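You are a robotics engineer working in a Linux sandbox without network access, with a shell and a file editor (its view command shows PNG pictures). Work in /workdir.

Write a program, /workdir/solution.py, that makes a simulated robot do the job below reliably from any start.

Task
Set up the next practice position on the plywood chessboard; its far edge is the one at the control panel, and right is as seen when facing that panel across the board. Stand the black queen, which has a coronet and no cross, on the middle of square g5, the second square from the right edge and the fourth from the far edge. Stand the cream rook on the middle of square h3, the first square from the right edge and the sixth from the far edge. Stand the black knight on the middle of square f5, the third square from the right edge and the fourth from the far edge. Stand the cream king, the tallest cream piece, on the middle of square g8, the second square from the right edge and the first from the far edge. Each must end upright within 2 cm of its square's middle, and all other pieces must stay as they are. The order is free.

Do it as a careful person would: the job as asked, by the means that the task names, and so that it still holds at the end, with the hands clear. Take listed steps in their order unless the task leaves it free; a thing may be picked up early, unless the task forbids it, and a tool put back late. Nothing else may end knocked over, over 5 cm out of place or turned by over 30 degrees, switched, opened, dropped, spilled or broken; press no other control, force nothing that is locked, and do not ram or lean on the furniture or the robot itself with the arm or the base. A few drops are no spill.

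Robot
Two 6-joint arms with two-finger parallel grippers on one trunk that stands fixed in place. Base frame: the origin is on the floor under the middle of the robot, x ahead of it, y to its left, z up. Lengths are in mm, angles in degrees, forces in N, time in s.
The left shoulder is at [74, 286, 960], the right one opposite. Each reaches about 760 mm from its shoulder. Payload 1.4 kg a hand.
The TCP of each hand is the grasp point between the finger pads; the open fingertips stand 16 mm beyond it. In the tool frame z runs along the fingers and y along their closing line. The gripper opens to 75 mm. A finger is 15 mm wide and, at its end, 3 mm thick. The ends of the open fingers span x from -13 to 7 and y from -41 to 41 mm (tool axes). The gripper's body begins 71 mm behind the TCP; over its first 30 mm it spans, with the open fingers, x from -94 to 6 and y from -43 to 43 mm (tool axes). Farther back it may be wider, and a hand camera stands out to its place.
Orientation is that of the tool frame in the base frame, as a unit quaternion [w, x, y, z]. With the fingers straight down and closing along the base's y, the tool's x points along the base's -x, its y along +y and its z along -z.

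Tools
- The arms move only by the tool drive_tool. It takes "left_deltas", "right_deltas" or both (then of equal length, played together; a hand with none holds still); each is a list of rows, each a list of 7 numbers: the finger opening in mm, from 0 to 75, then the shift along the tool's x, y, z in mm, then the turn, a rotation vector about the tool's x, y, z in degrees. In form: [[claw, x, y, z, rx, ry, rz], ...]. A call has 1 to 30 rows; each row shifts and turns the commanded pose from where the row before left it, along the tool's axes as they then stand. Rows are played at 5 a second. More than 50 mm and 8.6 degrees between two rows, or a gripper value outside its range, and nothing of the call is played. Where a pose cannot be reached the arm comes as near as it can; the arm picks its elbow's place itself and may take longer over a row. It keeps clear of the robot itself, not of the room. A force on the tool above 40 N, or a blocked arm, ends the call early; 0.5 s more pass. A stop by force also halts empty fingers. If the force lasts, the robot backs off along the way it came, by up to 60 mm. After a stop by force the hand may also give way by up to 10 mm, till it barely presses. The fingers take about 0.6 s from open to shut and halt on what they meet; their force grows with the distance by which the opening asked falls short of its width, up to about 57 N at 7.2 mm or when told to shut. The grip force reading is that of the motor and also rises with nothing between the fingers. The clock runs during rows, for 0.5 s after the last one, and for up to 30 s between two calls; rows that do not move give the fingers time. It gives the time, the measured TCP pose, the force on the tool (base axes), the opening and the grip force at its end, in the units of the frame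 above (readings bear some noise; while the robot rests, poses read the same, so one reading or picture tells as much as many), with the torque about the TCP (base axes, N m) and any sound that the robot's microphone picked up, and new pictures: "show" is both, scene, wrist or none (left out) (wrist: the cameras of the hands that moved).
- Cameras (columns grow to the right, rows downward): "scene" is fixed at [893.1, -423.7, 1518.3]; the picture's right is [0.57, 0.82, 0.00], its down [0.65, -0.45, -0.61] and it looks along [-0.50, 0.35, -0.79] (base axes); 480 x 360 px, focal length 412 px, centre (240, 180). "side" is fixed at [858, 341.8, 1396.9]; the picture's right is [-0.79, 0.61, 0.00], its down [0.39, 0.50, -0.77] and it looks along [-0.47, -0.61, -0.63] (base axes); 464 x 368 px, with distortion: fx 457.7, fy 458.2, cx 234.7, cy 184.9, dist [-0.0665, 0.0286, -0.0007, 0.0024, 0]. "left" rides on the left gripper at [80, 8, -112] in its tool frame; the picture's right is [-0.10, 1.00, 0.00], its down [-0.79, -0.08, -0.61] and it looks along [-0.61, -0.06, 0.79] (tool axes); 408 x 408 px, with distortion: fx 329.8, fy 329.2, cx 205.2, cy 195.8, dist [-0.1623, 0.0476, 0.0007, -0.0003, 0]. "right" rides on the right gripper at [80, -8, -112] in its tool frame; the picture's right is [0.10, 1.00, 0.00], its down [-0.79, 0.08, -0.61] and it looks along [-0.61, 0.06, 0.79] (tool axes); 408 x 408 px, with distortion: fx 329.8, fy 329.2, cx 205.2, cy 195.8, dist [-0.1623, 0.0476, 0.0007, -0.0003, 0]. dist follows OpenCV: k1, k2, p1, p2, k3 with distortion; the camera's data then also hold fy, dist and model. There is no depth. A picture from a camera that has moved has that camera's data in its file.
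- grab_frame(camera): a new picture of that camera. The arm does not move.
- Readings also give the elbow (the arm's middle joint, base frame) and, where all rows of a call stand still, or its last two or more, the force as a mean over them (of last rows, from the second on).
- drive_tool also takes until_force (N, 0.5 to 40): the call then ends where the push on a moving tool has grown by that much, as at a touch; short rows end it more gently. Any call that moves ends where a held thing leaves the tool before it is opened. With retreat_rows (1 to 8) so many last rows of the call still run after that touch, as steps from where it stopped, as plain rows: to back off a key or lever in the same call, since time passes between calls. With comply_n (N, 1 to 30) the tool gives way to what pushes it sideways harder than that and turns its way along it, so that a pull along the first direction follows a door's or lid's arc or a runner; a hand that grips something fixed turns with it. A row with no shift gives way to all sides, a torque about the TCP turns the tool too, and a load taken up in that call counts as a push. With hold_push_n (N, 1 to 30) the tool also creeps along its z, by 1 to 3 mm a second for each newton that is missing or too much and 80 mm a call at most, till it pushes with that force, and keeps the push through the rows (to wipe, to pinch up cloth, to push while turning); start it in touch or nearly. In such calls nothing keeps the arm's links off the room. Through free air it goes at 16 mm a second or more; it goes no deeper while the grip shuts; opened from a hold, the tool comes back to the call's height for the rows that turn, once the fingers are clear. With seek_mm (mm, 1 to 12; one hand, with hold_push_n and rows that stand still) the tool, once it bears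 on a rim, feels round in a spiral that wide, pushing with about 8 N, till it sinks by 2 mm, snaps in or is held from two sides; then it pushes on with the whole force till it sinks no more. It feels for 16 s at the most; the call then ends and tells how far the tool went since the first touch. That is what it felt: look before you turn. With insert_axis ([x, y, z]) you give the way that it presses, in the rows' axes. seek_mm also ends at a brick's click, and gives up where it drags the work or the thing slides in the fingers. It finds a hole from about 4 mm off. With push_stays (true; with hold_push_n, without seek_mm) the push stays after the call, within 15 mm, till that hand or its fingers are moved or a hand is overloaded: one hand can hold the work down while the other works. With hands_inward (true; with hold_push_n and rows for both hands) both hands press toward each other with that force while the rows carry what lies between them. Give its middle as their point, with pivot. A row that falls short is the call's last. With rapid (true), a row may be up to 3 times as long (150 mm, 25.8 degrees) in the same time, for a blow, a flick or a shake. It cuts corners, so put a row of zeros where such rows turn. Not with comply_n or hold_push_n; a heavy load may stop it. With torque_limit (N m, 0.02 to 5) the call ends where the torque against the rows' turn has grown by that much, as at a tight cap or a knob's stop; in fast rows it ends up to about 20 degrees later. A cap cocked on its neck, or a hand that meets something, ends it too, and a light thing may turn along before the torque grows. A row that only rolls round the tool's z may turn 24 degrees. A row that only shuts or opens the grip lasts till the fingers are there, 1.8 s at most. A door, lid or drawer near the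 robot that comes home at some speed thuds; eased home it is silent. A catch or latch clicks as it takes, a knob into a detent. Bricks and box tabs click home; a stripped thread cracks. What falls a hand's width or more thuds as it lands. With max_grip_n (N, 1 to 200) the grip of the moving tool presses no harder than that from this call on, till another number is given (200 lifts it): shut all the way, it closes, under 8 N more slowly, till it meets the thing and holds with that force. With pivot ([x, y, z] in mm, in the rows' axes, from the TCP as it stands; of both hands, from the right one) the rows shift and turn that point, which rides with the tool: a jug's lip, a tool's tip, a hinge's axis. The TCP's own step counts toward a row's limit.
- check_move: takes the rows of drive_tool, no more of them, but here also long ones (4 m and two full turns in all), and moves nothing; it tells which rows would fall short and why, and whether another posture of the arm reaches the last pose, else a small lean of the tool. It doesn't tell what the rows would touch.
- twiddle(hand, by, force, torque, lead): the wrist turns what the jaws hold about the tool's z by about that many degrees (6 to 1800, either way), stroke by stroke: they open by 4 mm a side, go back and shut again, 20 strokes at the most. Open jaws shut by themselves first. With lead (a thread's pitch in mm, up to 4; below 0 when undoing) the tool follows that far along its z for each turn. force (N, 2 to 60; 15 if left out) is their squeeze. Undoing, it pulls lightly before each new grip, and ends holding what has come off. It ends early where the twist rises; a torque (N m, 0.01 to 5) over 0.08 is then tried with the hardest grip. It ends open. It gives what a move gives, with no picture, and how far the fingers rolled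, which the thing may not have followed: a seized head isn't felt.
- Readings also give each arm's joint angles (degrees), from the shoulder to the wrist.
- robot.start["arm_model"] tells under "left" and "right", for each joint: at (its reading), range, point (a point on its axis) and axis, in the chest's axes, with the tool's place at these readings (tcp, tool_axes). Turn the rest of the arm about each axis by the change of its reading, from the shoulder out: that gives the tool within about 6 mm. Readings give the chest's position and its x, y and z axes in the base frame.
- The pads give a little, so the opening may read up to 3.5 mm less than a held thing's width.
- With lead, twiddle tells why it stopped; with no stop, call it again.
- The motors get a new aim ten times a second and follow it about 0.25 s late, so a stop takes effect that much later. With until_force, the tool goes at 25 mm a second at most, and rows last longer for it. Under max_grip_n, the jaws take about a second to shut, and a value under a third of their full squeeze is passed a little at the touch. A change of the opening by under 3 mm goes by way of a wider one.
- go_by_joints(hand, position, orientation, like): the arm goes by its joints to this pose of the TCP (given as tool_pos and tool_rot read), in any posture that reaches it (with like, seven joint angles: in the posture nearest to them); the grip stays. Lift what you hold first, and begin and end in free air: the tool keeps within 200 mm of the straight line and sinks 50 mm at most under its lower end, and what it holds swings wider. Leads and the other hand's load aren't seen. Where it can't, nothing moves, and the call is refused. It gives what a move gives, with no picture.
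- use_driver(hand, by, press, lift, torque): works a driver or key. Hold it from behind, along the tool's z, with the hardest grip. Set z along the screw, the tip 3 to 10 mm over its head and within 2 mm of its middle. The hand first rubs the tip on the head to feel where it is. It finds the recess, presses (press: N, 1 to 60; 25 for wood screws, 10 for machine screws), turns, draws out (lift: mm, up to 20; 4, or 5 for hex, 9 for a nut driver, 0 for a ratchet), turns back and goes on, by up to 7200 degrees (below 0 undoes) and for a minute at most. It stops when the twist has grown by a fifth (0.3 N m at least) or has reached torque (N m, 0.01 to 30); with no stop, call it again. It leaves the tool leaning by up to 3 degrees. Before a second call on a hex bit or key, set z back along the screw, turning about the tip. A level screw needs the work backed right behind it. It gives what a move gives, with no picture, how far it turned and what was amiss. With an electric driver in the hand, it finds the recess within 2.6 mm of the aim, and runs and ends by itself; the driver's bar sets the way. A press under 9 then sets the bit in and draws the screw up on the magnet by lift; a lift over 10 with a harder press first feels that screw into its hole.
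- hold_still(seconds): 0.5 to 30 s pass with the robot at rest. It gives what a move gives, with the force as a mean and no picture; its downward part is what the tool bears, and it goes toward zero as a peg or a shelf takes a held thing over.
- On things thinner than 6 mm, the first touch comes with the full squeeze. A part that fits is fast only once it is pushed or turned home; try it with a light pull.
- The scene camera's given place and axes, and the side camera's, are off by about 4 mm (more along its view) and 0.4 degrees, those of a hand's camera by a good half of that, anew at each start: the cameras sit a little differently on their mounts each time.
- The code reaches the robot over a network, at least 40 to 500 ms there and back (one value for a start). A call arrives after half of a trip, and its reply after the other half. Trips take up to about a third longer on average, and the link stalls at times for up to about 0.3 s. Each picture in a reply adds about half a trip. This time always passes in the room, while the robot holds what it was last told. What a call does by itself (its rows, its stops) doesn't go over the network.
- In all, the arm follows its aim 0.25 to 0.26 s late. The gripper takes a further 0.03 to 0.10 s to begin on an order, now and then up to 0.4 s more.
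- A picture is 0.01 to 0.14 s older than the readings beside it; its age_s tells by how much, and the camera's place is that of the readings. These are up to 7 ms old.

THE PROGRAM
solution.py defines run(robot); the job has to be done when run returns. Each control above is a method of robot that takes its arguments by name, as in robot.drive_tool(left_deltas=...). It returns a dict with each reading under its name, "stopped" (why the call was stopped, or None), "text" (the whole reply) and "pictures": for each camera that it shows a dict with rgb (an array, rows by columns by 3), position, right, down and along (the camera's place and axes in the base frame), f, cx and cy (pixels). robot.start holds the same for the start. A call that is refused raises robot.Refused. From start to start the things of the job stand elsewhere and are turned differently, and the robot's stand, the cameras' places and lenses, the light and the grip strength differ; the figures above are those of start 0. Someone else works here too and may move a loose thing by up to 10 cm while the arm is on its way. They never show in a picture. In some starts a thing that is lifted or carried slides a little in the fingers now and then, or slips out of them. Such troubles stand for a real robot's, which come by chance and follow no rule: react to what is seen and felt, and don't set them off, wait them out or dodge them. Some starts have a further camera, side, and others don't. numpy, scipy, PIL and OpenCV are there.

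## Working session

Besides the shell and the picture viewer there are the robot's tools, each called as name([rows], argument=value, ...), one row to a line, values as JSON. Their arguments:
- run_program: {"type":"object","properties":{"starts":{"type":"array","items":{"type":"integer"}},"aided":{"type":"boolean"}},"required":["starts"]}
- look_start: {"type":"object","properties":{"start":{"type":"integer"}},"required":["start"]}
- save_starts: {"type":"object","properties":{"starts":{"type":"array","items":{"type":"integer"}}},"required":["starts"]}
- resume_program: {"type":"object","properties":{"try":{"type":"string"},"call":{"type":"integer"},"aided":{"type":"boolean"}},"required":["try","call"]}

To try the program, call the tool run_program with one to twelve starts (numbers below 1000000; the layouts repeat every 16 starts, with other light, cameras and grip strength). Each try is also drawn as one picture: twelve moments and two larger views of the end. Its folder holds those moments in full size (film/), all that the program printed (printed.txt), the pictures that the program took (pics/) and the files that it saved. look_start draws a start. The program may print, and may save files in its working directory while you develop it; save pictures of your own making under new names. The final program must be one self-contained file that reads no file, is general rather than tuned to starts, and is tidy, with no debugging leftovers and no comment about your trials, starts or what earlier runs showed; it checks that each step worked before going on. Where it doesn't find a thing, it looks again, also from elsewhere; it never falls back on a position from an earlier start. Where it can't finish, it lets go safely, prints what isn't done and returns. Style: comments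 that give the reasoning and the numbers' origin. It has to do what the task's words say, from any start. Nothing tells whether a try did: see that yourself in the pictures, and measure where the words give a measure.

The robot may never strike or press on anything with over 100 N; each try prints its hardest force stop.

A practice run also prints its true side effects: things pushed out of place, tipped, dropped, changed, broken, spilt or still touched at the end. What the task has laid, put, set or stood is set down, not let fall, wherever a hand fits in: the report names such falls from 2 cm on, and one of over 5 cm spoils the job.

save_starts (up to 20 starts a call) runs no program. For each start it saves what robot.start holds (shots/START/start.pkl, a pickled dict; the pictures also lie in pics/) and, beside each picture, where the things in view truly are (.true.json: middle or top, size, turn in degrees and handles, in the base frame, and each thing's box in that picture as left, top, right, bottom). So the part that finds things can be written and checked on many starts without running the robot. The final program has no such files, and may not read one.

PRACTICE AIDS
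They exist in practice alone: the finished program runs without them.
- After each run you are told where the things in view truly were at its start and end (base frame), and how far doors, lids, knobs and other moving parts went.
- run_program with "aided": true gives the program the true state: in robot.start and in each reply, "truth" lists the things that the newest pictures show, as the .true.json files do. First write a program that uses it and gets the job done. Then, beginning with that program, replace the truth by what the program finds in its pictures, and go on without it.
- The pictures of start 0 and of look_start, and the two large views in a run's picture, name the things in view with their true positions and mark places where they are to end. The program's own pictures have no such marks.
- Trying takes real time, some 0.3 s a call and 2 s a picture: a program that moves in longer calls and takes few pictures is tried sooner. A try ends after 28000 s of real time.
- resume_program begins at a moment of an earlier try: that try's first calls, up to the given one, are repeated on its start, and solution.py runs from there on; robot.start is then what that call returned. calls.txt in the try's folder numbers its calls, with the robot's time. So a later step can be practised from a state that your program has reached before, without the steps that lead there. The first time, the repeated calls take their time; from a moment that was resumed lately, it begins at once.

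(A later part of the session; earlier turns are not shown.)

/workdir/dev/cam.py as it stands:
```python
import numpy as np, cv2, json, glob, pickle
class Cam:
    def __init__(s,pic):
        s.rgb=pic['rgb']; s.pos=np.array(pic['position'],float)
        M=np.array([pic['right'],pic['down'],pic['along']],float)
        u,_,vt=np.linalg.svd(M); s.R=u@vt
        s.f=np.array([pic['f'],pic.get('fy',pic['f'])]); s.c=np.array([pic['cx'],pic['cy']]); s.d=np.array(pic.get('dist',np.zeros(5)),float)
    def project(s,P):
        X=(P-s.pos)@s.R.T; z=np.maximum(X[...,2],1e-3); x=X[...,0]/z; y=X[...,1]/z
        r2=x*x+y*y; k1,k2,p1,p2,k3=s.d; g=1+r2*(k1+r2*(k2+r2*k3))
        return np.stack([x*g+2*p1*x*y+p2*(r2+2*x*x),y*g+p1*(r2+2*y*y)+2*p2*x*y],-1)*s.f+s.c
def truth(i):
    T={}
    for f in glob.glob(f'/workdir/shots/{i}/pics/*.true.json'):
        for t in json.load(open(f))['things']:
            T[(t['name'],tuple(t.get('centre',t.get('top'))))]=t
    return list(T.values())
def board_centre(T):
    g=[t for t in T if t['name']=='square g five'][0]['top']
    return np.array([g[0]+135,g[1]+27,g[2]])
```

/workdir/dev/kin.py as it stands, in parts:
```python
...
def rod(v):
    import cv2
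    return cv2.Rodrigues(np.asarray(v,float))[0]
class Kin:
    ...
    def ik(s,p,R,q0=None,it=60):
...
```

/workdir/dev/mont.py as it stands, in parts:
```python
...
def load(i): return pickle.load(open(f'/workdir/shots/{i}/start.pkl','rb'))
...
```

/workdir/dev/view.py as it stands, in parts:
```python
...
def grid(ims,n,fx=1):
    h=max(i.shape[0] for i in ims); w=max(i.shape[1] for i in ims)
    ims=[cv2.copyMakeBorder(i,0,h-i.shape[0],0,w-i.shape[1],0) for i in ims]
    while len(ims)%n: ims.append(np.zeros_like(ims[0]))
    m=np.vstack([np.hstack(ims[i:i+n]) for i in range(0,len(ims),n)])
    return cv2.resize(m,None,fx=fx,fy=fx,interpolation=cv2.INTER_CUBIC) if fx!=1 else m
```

View /workdir/v/a.png

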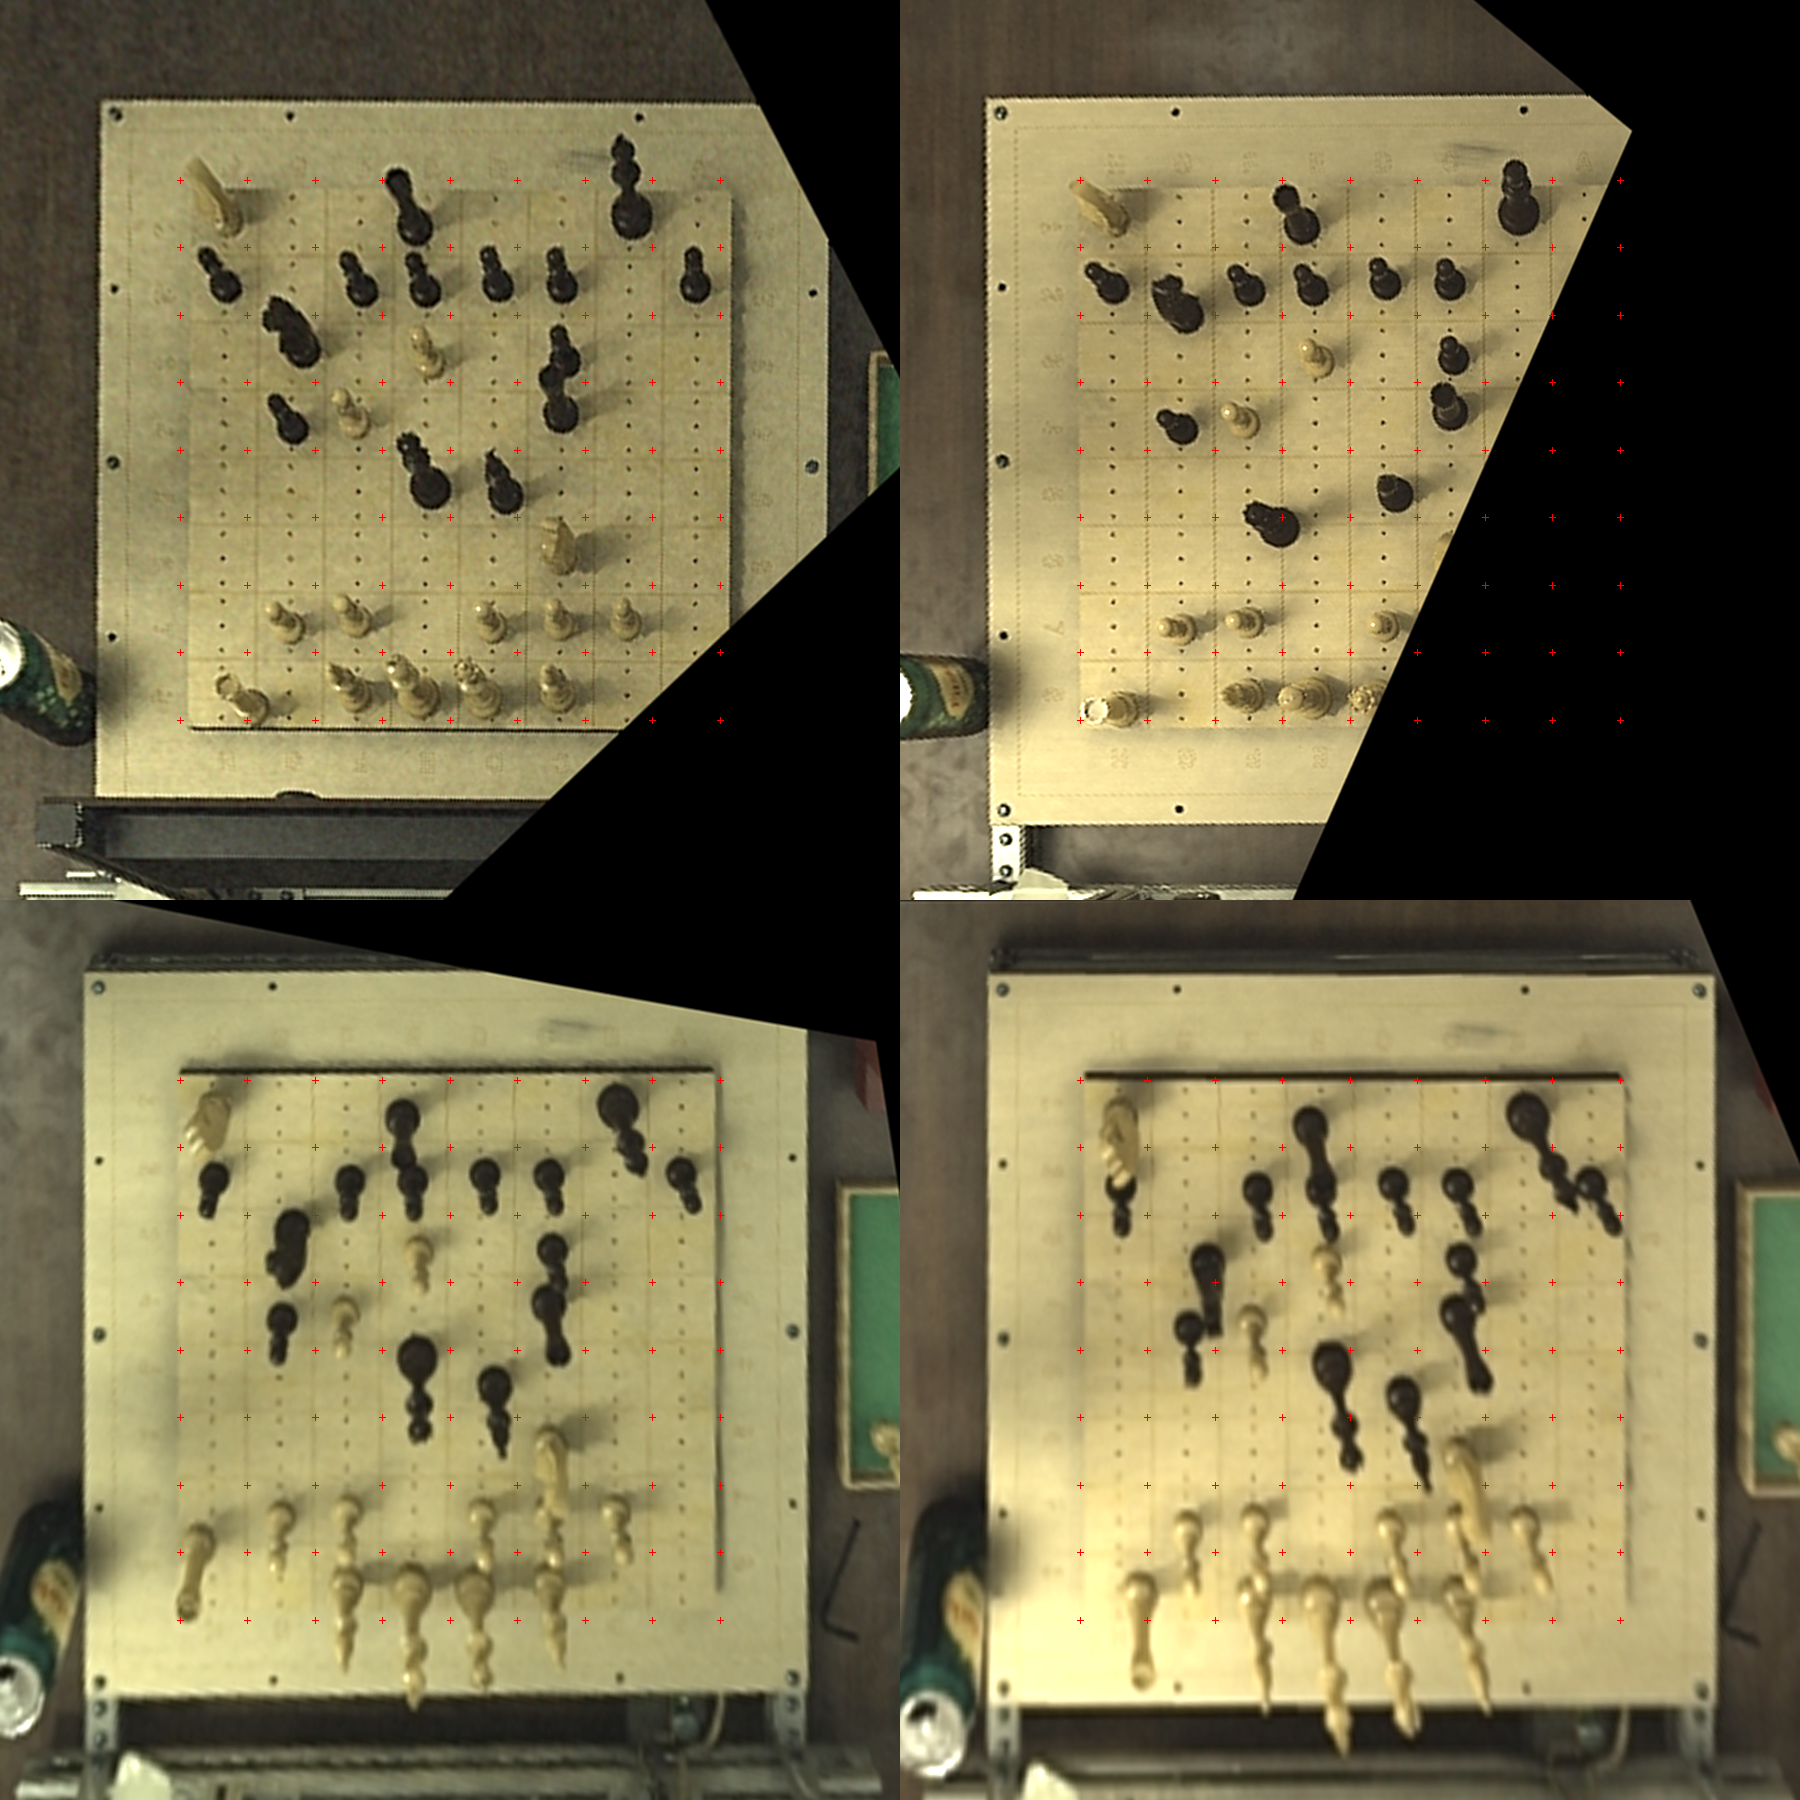

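```bash
cd /workdir; cat > dev/holes.py <<'E'
import numpy as np, cv2
def find_spots(rgb):
    g=rgb[...,:2].astype(np.float32).mean(2)
    best=np.zeros(g.shape,np.float32); sharp=cv2.GaussianBlur(g,(0,0),0.7)
    for radius,blur in ((2,0.6),(3,0.8),(5,1.0),(8,1.3)):
        s=cv2.GaussianBlur(g,(0,0),blur)
        k=np.zeros((2*radius+1,)*2,np.uint8); cv2.circle(k,(radius,radius),radius,1,1)
        ring=cv2.erode(s,k,borderType=cv2.BORDER_REPLICATE)
        best=np.maximum(best,(ring-s)/(ring+10))
    wood=cv2.morphologyEx(sharp,cv2.MORPH_CLOSE,np.ones((11,11),np.uint8))
    peak=(best>0.05)&(sharp<=cv2.erode(sharp,np.ones((5,5),np.uint8)))&(wood>0.4*np.percentile(sharp,92))
    peak[:3]=peak[-3:]=False; peak[:,:3]=peak[:,-3:]=False
    out=[]
    pad=cv2.copyMakeBorder(sharp,6,6,6,6,cv2.BORDER_REPLICATE)
    for v,u in zip(*np.nonzero(peak)):
        w=pad[v:v+13,u:u+13]; lo=w[6,6]; level=lo+0.6*best[v,u]*(lo+10)/(1-best[v,u])
        _,lab=cv2.connectedComponents((w<level).astype(np.uint8),connectivity=4)
        m=(lab==lab[6,6])*(level-w); yy,xx=np.mgrid[-6:7,-6:7]
        out.append((u+(m*xx).sum()/m.sum(),v+(m*yy).sum()/m.sum(),best[v,u]))
    return np.array(out).reshape(-1,3)
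E
python3 - <<'E'
import sys; sys.path.insert(0,'dev')
from cam import *; from mont import load; from view import grid; from holes import *
st,log=pickle.load(open('runs/003_start0/log.pkl','rb'))
pics=[o['pictures']['right'] for o in log if 'right' in o.get('pictures',{})]
print(len(pics))
out=[]
for p in pics+[load(4)['pictures']['scene']]:
    sp=find_spots(p['rgb'])
    im=np.clip(p['rgb'][:,:408,::-1]*1.3,0,255).astype(np.uint8).copy()
    for u,v,c in sp: cv2.circle(im,(int(round(u)),int(round(v))),4,(0,0,255) if c>0.12 else (255,0,0),1)
    out.append(im)
cv2.imwrite('v/a.png',grid(out,4,1.15))
E
```

```text
16
```

View /workdir/v/a.png

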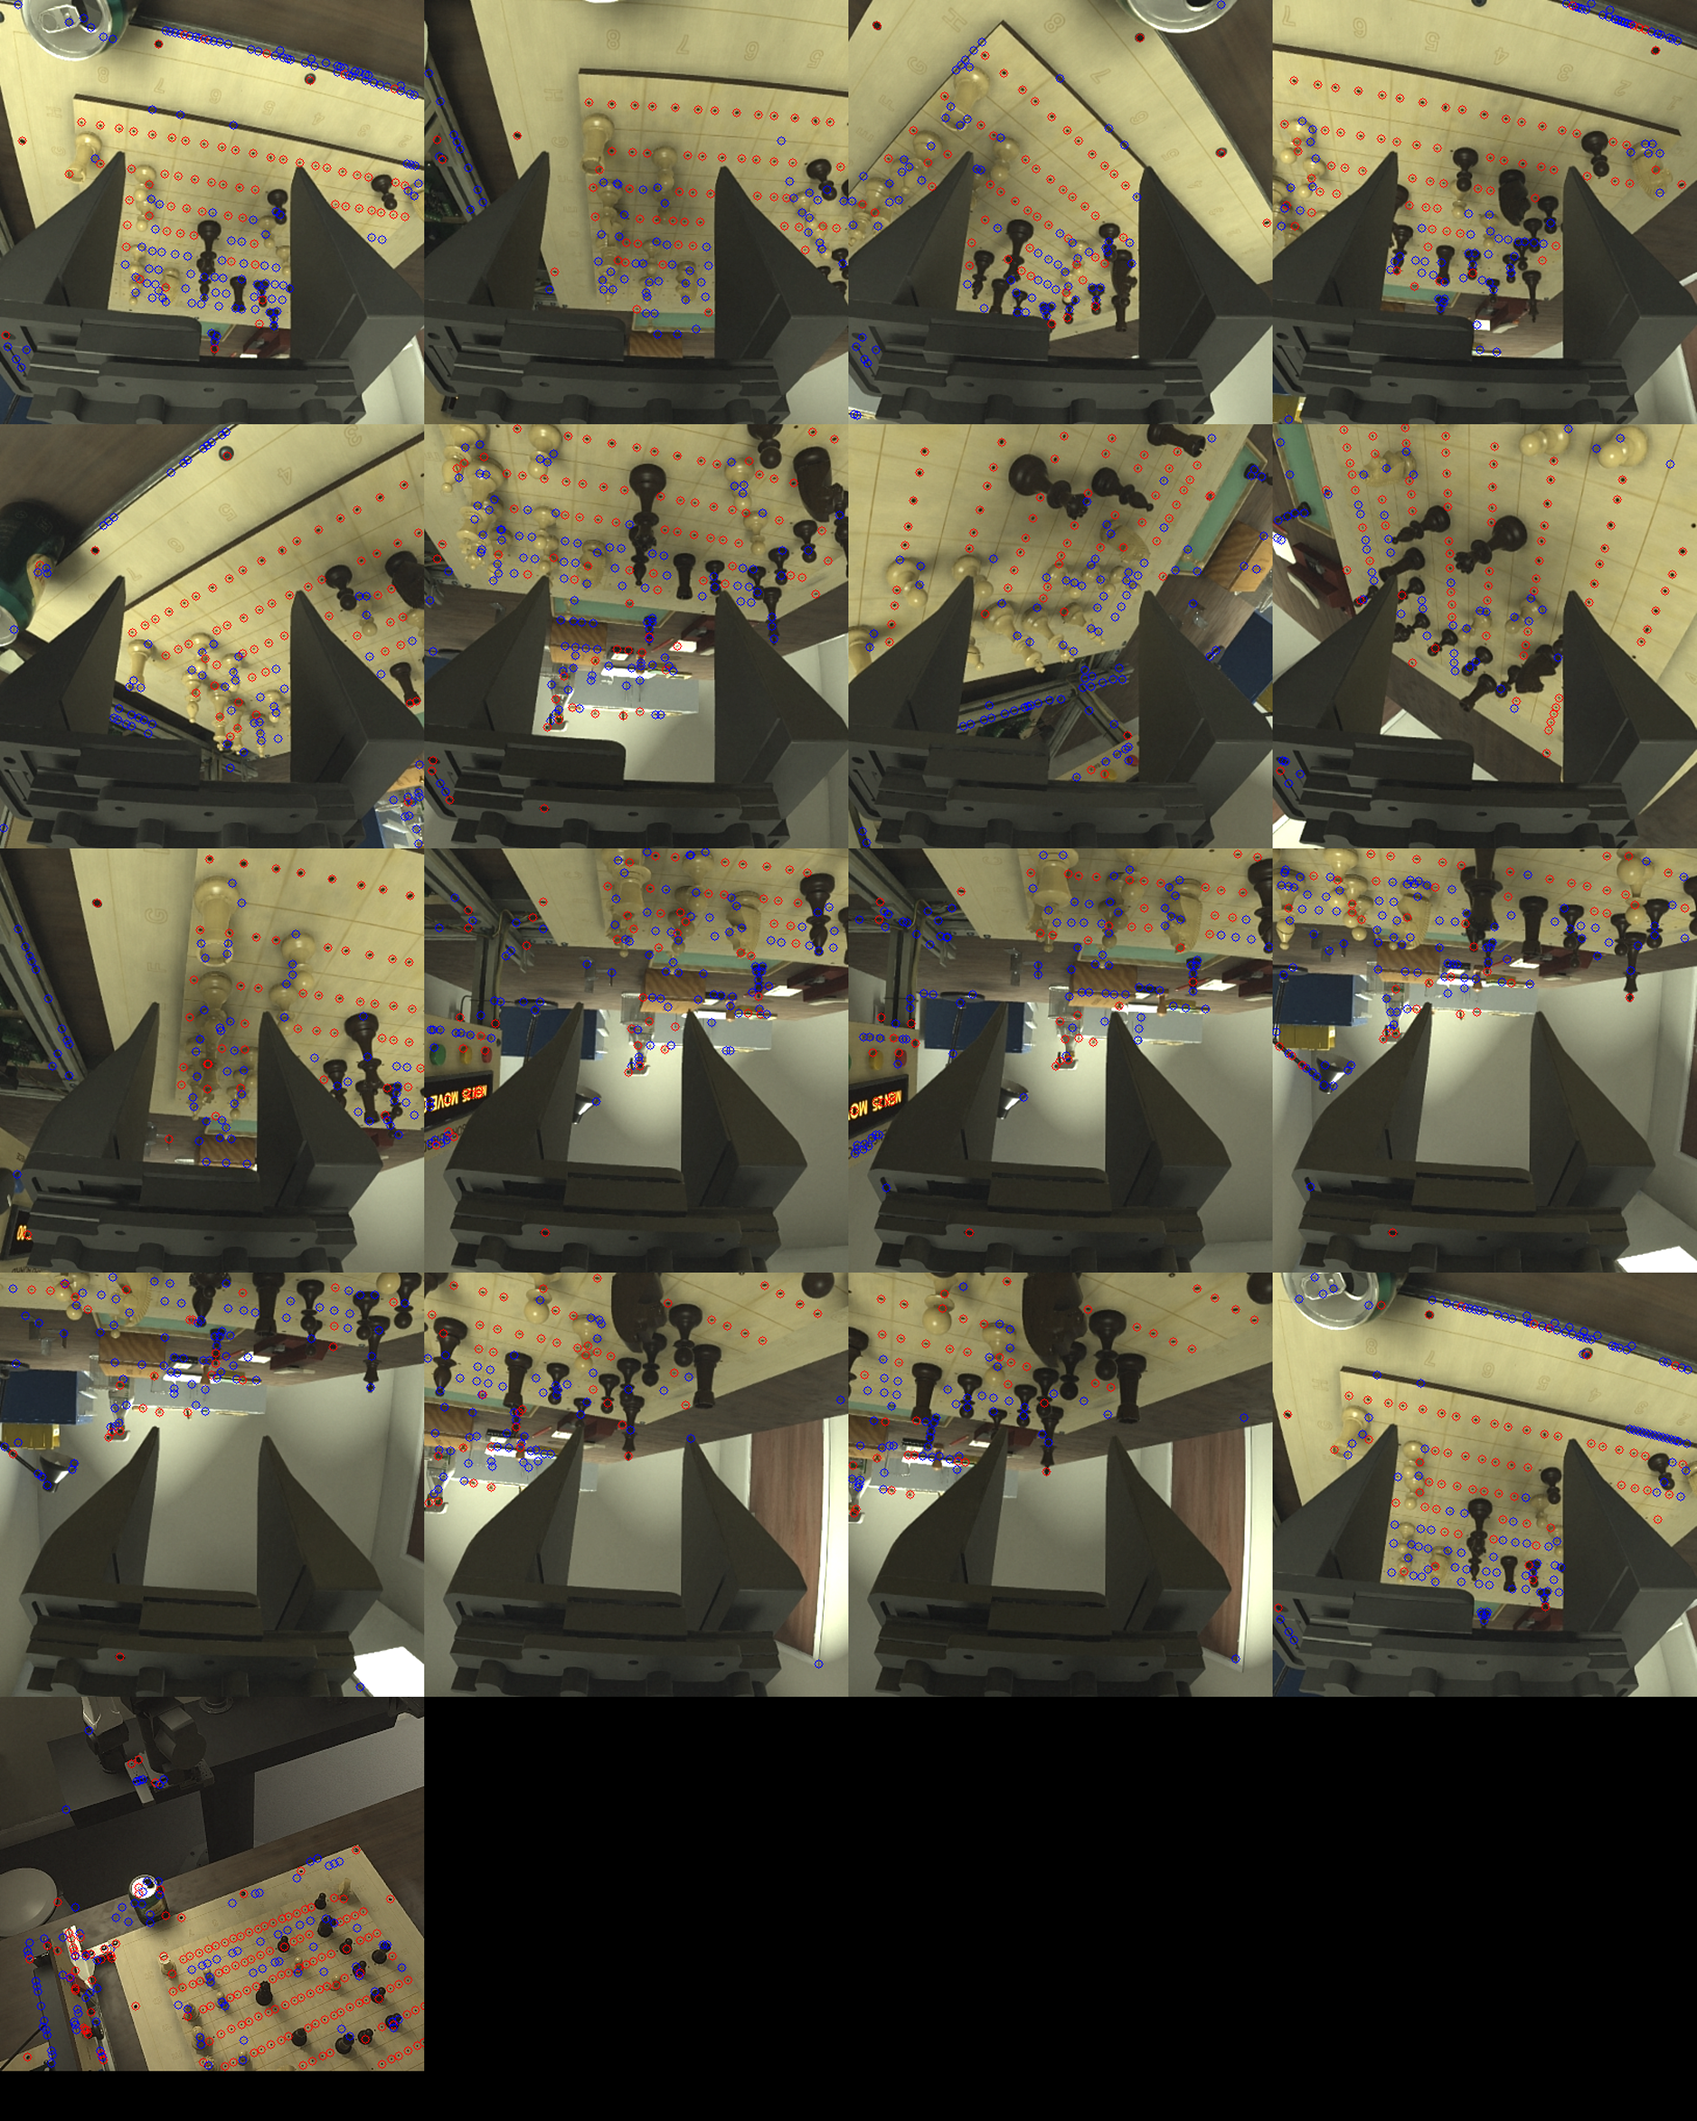

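```bash
cd /workdir; cat > dev/reg0.py <<'E'
import sys; sys.path.insert(0,'/workdir/dev')
from cam import *; from holes import *; from kin import *
from scipy.spatial import cKDTree
import copy
def lattice(s=19.):
    c=(np.arange(8)-3.5)*54
    H=[(x,y+d,0) for x in c for y in c for d in (-s,0,s)]
    return np.array(H)
def moved(cam,x):
    c=copy.copy(cam); c.R=cam.R@rod(x[:3]).T; c.pos=cam.pos+x[3:]; return c
def vis(cam,P):
    X=(P-cam.pos)@cam.R.T; uv=cam.project(P); h,w=cam.rgb.shape[:2]
    return (X[:,2]>30)&(np.hypot(X[:,0],X[:,1])<1.15*X[:,2])&(uv>0).all(1)&(uv[:,0]<w)&(uv[:,1]<h)
def icp(cam,x,P,sp,sig,gates=(6,4,3,2,1.5,1.2,1.2)):
    x=x.copy()
    for g in gates:
        c=moved(cam,x); v=vis(c,P)
        if v.sum()<3: return x,0,0,None
        uv=c.project(P[v]); d,j=cKDTree(uv).query(sp[:,:2]); m=d<g*1.5
        Q=P[v][j[m]]; r=(sp[m,:2]-uv[j[m]]); w=np.sqrt(np.minimum(sp[m,2]/0.2,1))/(1+(d[m]/g*2)**2)**.5/(g*0.4)
        J=np.stack([(moved(cam,x+np.eye(6)[i]*e).project(Q)-uv[j[m]])/e for i,e in enumerate([1e-4]*3+[1e-2]*3)],-1)
        A=(J*w[:,None,None]).reshape(-1,6); b=(r*w[:,None]).ravel()
        H=A.T@A+np.diag(1/sig**2)
        x+=np.linalg.solve(H,A.T@b-x/sig**2)
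    return x,(np.minimum(sp[m,2]/0.2,1)*np.exp(-d[m]**2/2/0.7**2)).sum(),np.sqrt(np.mean(d[m]**2)) if m.any() else 0,(Q,sp[m],H)
def register(cam,P,sp,rng=7,K=40):
    h,w=cam.rgb.shape[:2]; S=np.zeros((h,w),np.float32)
    for u,v,c in sp: S[int(round(v)),int(round(u))]=min(c/0.2,1)
    S=cv2.GaussianBlur(S,(0,0),2.5); S-=cv2.GaussianBlur(S,(0,0),8)
    res=[]
    for roll in np.arange(-rng,rng+.1,1.5):
      for dz in (-10,0,10):
        for a in np.arange(-rng,rng+.1,0.5):
          for b in np.arange(-rng,rng+.1,0.5):
            res.append(np.r_[np.radians([a,b,roll])@cam.R,0,0,dz])
    res=np.array(res); Rm=Rot.from_rotvec(res[:,:3]).as_matrix()
    X=(P-cam.pos)@cam.R.T; Pk=P[(X[:,2]>30)&(np.hypot(X[:,0],X[:,1])<1.2*X[:,2])]
    D=np.einsum('nki,nij->nkj',Pk[None]-cam.pos-res[:,None,3:],Rm)
    uv=np.rint(cam.project(D+cam.pos)).astype(int); ok=(uv>=0).all(-1)&(uv[...,0]<w)&(uv[...,1]<h)
    sc=(S[uv[...,1].clip(0,h-1),uv[...,0].clip(0,w-1)]*ok).sum(1)
    sig=np.r_[np.radians([4,4,4]),12,12,12]
    out=[icp(cam,res[i],P,sp,sig) for i in np.argsort(-sc)[:K]]
    out.sort(key=lambda o:-(o[1]-0.5*((o[0]/sig)**2).sum()))
    return out
E
python3 - <<'E'
import sys; sys.path.insert(0,'dev')
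from reg0 import *
np.set_printoptions(precision=1,suppress=True,linewidth=200)
st,log=pickle.load(open('runs/003_start0/log.pkl','rb'))
o0=board_centre(st['truth']); k=Kin(st,'right')
P=lattice()+o0
resid=[]
for o in [st]+log:
    if 'right' not in o.get('pictures',{}): continue
    cam=Cam(o['pictures']['right']); sp=find_spots(cam.rgb)
    out=register(cam,P,sp); x,s,rms,(Q,m,H)=out[0]
    c=moved(cam,x); r=rod(x[:3]); tp=np.array(o['right_tool_pos']); q=o['right_tool_rot']; tR=Rot.from_quat([*q[1:],q[0]]).as_matrix()
    tp2=c.pos+r@(tp-cam.pos)
    q0,_=k.ik(tp,tR,o['right_joint angles']); q1,_=k.ik(tp2,r@tR,o['right_joint angles'])
    alt=[a[1] for a in out if abs(a[0]-x)[:3].max()>0.01 or abs(a[0]-x)[3:].max()>4]
    print(tp,'rot',np.degrees(x[:3]),'cam',x[3:],'tcp',tp2-tp,'score %.0f alt %.0f rms %.2f'%(s,max(alt+[0]),rms),'dq',(q1-q0)[k.idx],'sd',np.sqrt(np.diag(np.linalg.inv(H)))[3:])
    if s>30:
        ray=cv2.undistortPoints(m[:,None,:2],np.array([[c.f[0],0,c.c[0]],[0,c.f[1],c.c[1]],[0,0,1]]),c.d)[:,0]
        ray=np.c_[ray,np.ones(len(ray))]@c.R; W=c.pos+ray*((o0[2]-c.pos[2])/ray[:,2])[:,None]
        resid.append(np.c_[Q-o0,W-Q,m[:,2]])
r=np.vstack(resid); ph=np.round((r[:,1]+216)%54)
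np.set_printoptions(precision=2)
for p in np.unique(ph): print(p,np.median(r[ph==p,3:5],0),r[ph==p,3:5].std(0))
E
```

```text
[ 297.  -258.  1005.8] rot [-0.1 -3.2 -2.2] cam [-6.9  5.6 -3.9] tcp [-0.5  2.3  0.7] score 22 alt 16 rms 0.38 dq [ 0.5 -3.   2.4 -2.6  0.6  2.7] sd [1.2 2.  2.1]
[ 435.9 -200.2  976.9] rot [ 0.4 -3.  -2.3] cam [-8.   6.7 -2.7] tcp [-2.1  3.5  2.3] score 51 alt 38 rms 0.45 dq [ 0.6 -3.5  4.6 -4.   0.9  2.8] sd [0.4 0.7 0.6]
[ 495.9 -270.3  942.7] rot [ 0.1 -3.  -2.2] cam [-6.6  7.1 -2.7] tcp [-1.4  3.5  2.7] score 39 alt 29 rms 0.50 dq [ 0.5 -4.   5.9 -4.9  0.6  2.5] sd [0.4 0.6 0.7]
[ 504.8 -273.2  935.9] rot [-0.1 -2.7 -2.4] cam [-10.9   3.7  -0.6] tcp [-3.5  0.7  2.5] score 38 alt 13 rms 0.57 dq [ 0.2 -4.3  6.6 -5.3  0.7  2.5] sd [0.5 0.5 0.7]
[475.4 -97.6 936.4] rot [ 0.9 -2.7 -2.1] cam [-8.7  8.4 -2.4] tcp [-3.7  5.9  3.1] score 44 alt 32 rms 0.60 dq [ 1.  -3.6  5.5 -4.6  1.2  2.9] sd [0.3 0.5 0.5]
[ 462.5 -118.6  931.7] rot [ 0.5 -3.3 -1.9] cam [-3.8  8.5 -1.7] tcp [-0.3  6.7  2.5] score 36 alt 27 rms 0.51 dq [ 1.1 -3.2  4.8 -4.3  1.1  3. ] sd [0.4 0.7 0.6]
[ 597.2 -172.9  952.4] rot [ 1.2 -2.6 -2. ] cam [-7.8  8.3  0.2] tcp [-4.8  5.   6.3] score 44 alt 33 rms 0.50 dq [ 0.7 -4.6  7.6 -5.6  1.1  2.6] sd [0.3 0.5 0.5]
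[ 621.5 -168.4  939.2] rot [ 0.9 -2.5 -1.9] cam [-4.2  5.   6.2] tcp [-2.9  3.   9.4] score 36 alt 28 rms 0.53 dq [ 0.6 -3.4  5.1 -4.3  1.1  2.4] sd [0.3 0.6 0.6]
[ 619.1 -199.3  940.7] rot [ 1.3 -2.3 -1.9] cam [-13.8   0.4   2.1] tcp [-7.3  0.4  6.5] score 55 alt 40 rms 0.50 dq [ 0.5 -3.5  5.5 -4.4  0.9  2.3] sd [0.3 0.3 0.5]
[ 571.3 -303.5  902.7] rot [ 0.3 -2.8 -2.1] cam [-6.9  7.  -1.4] tcp [-2.8  3.2  4.2] score 31 alt 11 rms 0.68 dq [ 0.3 -4.5  7.5 -5.8  0.6  2.4] sd [0.3 0.4 0.5]
[ 673.8 -282.2  930.4] rot [ 1.5 -2.6 -1.7] cam [-6.3  5.5  1.7] tcp [-5.6  1.7  8. ] score 15 alt 8 rms 0.59 dq [ 0.2 -3.8  6.4 -5.2  0.5  2.3] sd [0.8 0.9 1.1]
[ 704.5 -281.2  920.7] rot [ 1.6 -2.5 -1.7] cam [-6.1  5.8  1.9] tcp [-5.6  2.1  8.1] score 13 alt 6 rms 0.59 dq [ 0.2 -4.5  8.1 -6.   0.5  2.3] sd [0.7 1.  1. ]
[ 655.  -153.9  910. ] rot [ 2.  -2.  -1.3] cam [-8.3  5.8  2.9] tcp [-7.7  2.6  8.8] score 19 alt 16 rms 0.61 dq [ 0.5 -3.2  5.3 -4.4  0.7  2.1] sd [0.4 0.7 0.7]
[ 683.9 -148.2  930.3] rot [ 2.2 -2.1 -1.1] cam [-9.   6.1  3.4] tcp [-8.8  3.1  9.6] score 10 alt 8 rms 0.51 dq [ 0.5 -3.8  6.3 -5.1  0.6  2.1] sd [1.  2.  2.1]
[604.6 -38.5 912.1] rot [ 1.7 -2.  -2. ] cam [-9.8  8.1  0.5] tcp [-7.   4.6  6.6] score 22 alt 10 rms 0.62 dq [ 1.  -3.5  6.1 -5.1  1.7  2.4] sd [0.3 0.7 0.6]
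[626.1 -27.  893.6] rot [ 1.6 -2.  -1.8] cam [-10.3   9.2   0.4] tcp [-7.6  5.9  6.3] score 19 alt 8 rms 0.69 dq [ 1.1 -4.3  7.8 -6.   1.7  2.4] sd [0.3 0.6 0.5]
[ 443.5 -200.   965.2] rot [ 0.3 -2.9 -2. ] cam [-7.9  7.7 -2.7] tcp [-2.1  5.   2.2] score 47 alt 35 rms 0.49 dq [ 0.8 -3.4  4.6 -4.1  0.9  2.8] sd [0.4 0.6 0.6]
8.0 [ 0.01 -0.59] [0.54 0.41]
27.0 [-0.02  0.  ] [0.74 0.59]
46.0 [0.   0.65] [0.5  0.27]
```

```bash
cd /workdir; cat > dev/t1.py <<'E'
import sys; sys.path.insert(0,'dev')
from reg0 import *
np.set_printoptions(precision=1,suppress=True,linewidth=200)
st,log=pickle.load(open(sys.argv[1]+'/log.pkl','rb'))
o0=board_centre(st['truth']); k=Kin(st,'right')
P=lattice(19.7)+o0
resid=[];keep=[]
for o in [st]+log:
    if 'right' not in o.get('pictures',{}): continue
    cam=Cam(o['pictures']['right']); sp=find_spots(cam.rgb)
    out=register(cam,P,sp); x,s,rms,(Q,m,H)=out[0]
    c=moved(cam,x); r=rod(x[:3]); tp=np.array(o['right_tool_pos']); q=o['right_tool_rot']; tR=Rot.from_quat([*q[1:],q[0]]).as_matrix()
    tp2=c.pos+r@(tp-cam.pos)
    alt=[a[1] for a in out if abs(a[0]-x)[:3].max()>0.01 or abs(a[0]-x)[3:].max()>4]
    print(tp,'rot',np.degrees(x[:3]),'tcp',tp2-tp,'toolrot',np.degrees(x[:3])@tR,'tooltcp',(tp2-tp)@tR,'score %.0f alt %.0f rms %.2f'%(s,max(alt+[0]),rms))
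    keep.append((o,c,s,x,H))
    if s>30:
        ray=cv2.undistortPoints(m[:,None,:2],np.array([[c.f[0],0,c.c[0]],[0,c.f[1],c.c[1]],[0,0,1]]),c.d)[:,0]
        ray=np.c_[ray,np.ones(len(ray))]@c.R; W=c.pos+ray*((o0[2]-c.pos[2])/ray[:,2])[:,None]
        resid.append(np.c_[Q-o0,W-Q,m[:,2]])
r=np.vstack(resid); ph=np.round((r[:,1]+216)%54)
np.set_printoptions(precision=2)
for p in np.unique(ph): print(p,np.median(r[ph==p,3:5],0),r[ph==p,3:5].std(0))
pickle.dump(keep,open(sys.argv[1]+'/reg.pkl','wb'))
E
python3 dev/t1.py runs/003_start0
```

```text
[ 297.  -258.  1005.8] rot [-0.1 -3.2 -2.2] tcp [-0.8  2.4  1.1] toolrot [ 0.1 -3.2  2.2] tooltcp [ 0.8  2.4 -1.1] score 24 alt 16 rms 0.23
[ 435.9 -200.2  976.9] rot [ 0.3 -2.9 -2.3] tcp [-2.2  3.5  2.6] toolrot [ 0.5 -3.   2.3] tooltcp [ 1.2  3.8 -2.8] score 59 alt 40 rms 0.27
[ 495.9 -270.3  942.7] rot [ 0.2 -3.  -2.1] tcp [-1.6  3.2  3.3] toolrot [ 0.2 -3.   2.1] tooltcp [ 1.   3.2 -3.5] score 47 alt 31 rms 0.21
[ 504.8 -273.2  935.9] rot [-0.1 -2.6 -2.4] tcp [-3.7  0.2  3.4] toolrot [ 2.3 -1.8  2. ] tooltcp [ 1.8  2.7 -3.8] score 46 alt 10 rms 0.39
[475.4 -97.6 936.4] rot [ 0.9 -2.7 -2.1] tcp [-3.8  6.   3.2] toolrot [ 0.2 -2.9  2.1] tooltcp [ 1.6  6.7 -3.7] score 55 alt 35 rms 0.34
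[ 462.5 -118.6  931.7] rot [ 0.5 -3.3 -2. ] tcp [-0.3  6.9  2.6] toolrot [-2.1 -2.2  2.4] tooltcp [ 4.1  5.1 -3.4] score 46 alt 30 rms 0.17
[ 597.2 -172.9  952.4] rot [ 1.2 -2.5 -1.9] tcp [-4.8  4.6  6.4] toolrot [ 0.4 -2.7  2.1] tooltcp [-0.   5.3 -7.6] score 55 alt 36 rms 0.20
[ 621.5 -168.4  939.2] rot [ 0.9 -2.5 -1.9] tcp [-2.9  3.2  9.6] toolrot [-2.4 -1.2  1.8] tooltcp [ 2.9  4.3 -9.1] score 46 alt 30 rms 0.17
[ 619.1 -199.3  940.7] rot [ 1.3 -2.3 -2. ] tcp [-7.3  0.4  6.5] toolrot [ 2.5 -0.   2.1] tooltcp [-1.3  2.3 -9.4] score 68 alt 43 rms 0.23
[ 571.3 -303.5  902.7] rot [ 0.3 -2.7 -2.1] tcp [-3.   2.8  4.9] toolrot [ 0.6 -2.7  2. ] tooltcp [ 0.9  3.  -5.6] score 42 alt 9 rms 0.32
[ 673.8 -282.2  930.4] rot [ 1.5 -2.5 -1.8] tcp [-6.   1.5  8.3] toolrot [ 0.4 -2.5  2.2] tooltcp [ -2.4   1.6 -10. ] score 21 alt 7 rms 0.19
[ 704.5 -281.2  920.7] rot [ 1.6 -2.5 -1.6] tcp [-6.2  1.4  8.5] toolrot [ 0.2 -2.5  2.3] tooltcp [ -2.7   1.4 -10.2] score 17 alt 6 rms 0.20
[ 655.  -153.9  910. ] rot [ 1.9 -2.  -1.4] tcp [-7.8  3.2  8.8] toolrot [ 0.3 -2.4  2. ] tooltcp [ -3.3   4.8 -10.8] score 25 alt 17 rms 0.28
[ 683.9 -148.2  930.3] rot [ 2.1 -2.2 -1.2] tcp [-8.7  3.8  9.4] toolrot [ 0.2 -2.6  2. ] tooltcp [ -4.1   5.6 -11.5] score 12 alt 8 rms 0.20
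[604.6 -38.5 912.1] rot [ 1.8 -2.  -1.8] tcp [-7.2  3.6  6.9] toolrot [ 0.7 -2.5  1.8] tooltcp [-1.4  6.2 -8.5] score 29 alt 8 rms 0.22
[626.1 -27.  893.6] rot [ 1.7 -1.9 -1.7] tcp [-7.8  5.   6.6] toolrot [ 0.7 -2.4  1.7] tooltcp [-1.1  7.8 -8.2] score 28 alt 7 rms 0.19
[ 443.5 -200.   965.2] rot [ 0.3 -2.9 -2.1] tcp [-2.2  5.1  2.5] toolrot [ 0.5 -2.9  2. ] tooltcp [ 1.   5.5 -2.6] score 55 alt 38 rms 0.25
7.0 [0.01 0.05] [0.52 0.35]
27.0 [-0.01 -0.02] [0.74 0.56]
47.0 [-0.   -0.07] [0.49 0.27]
```

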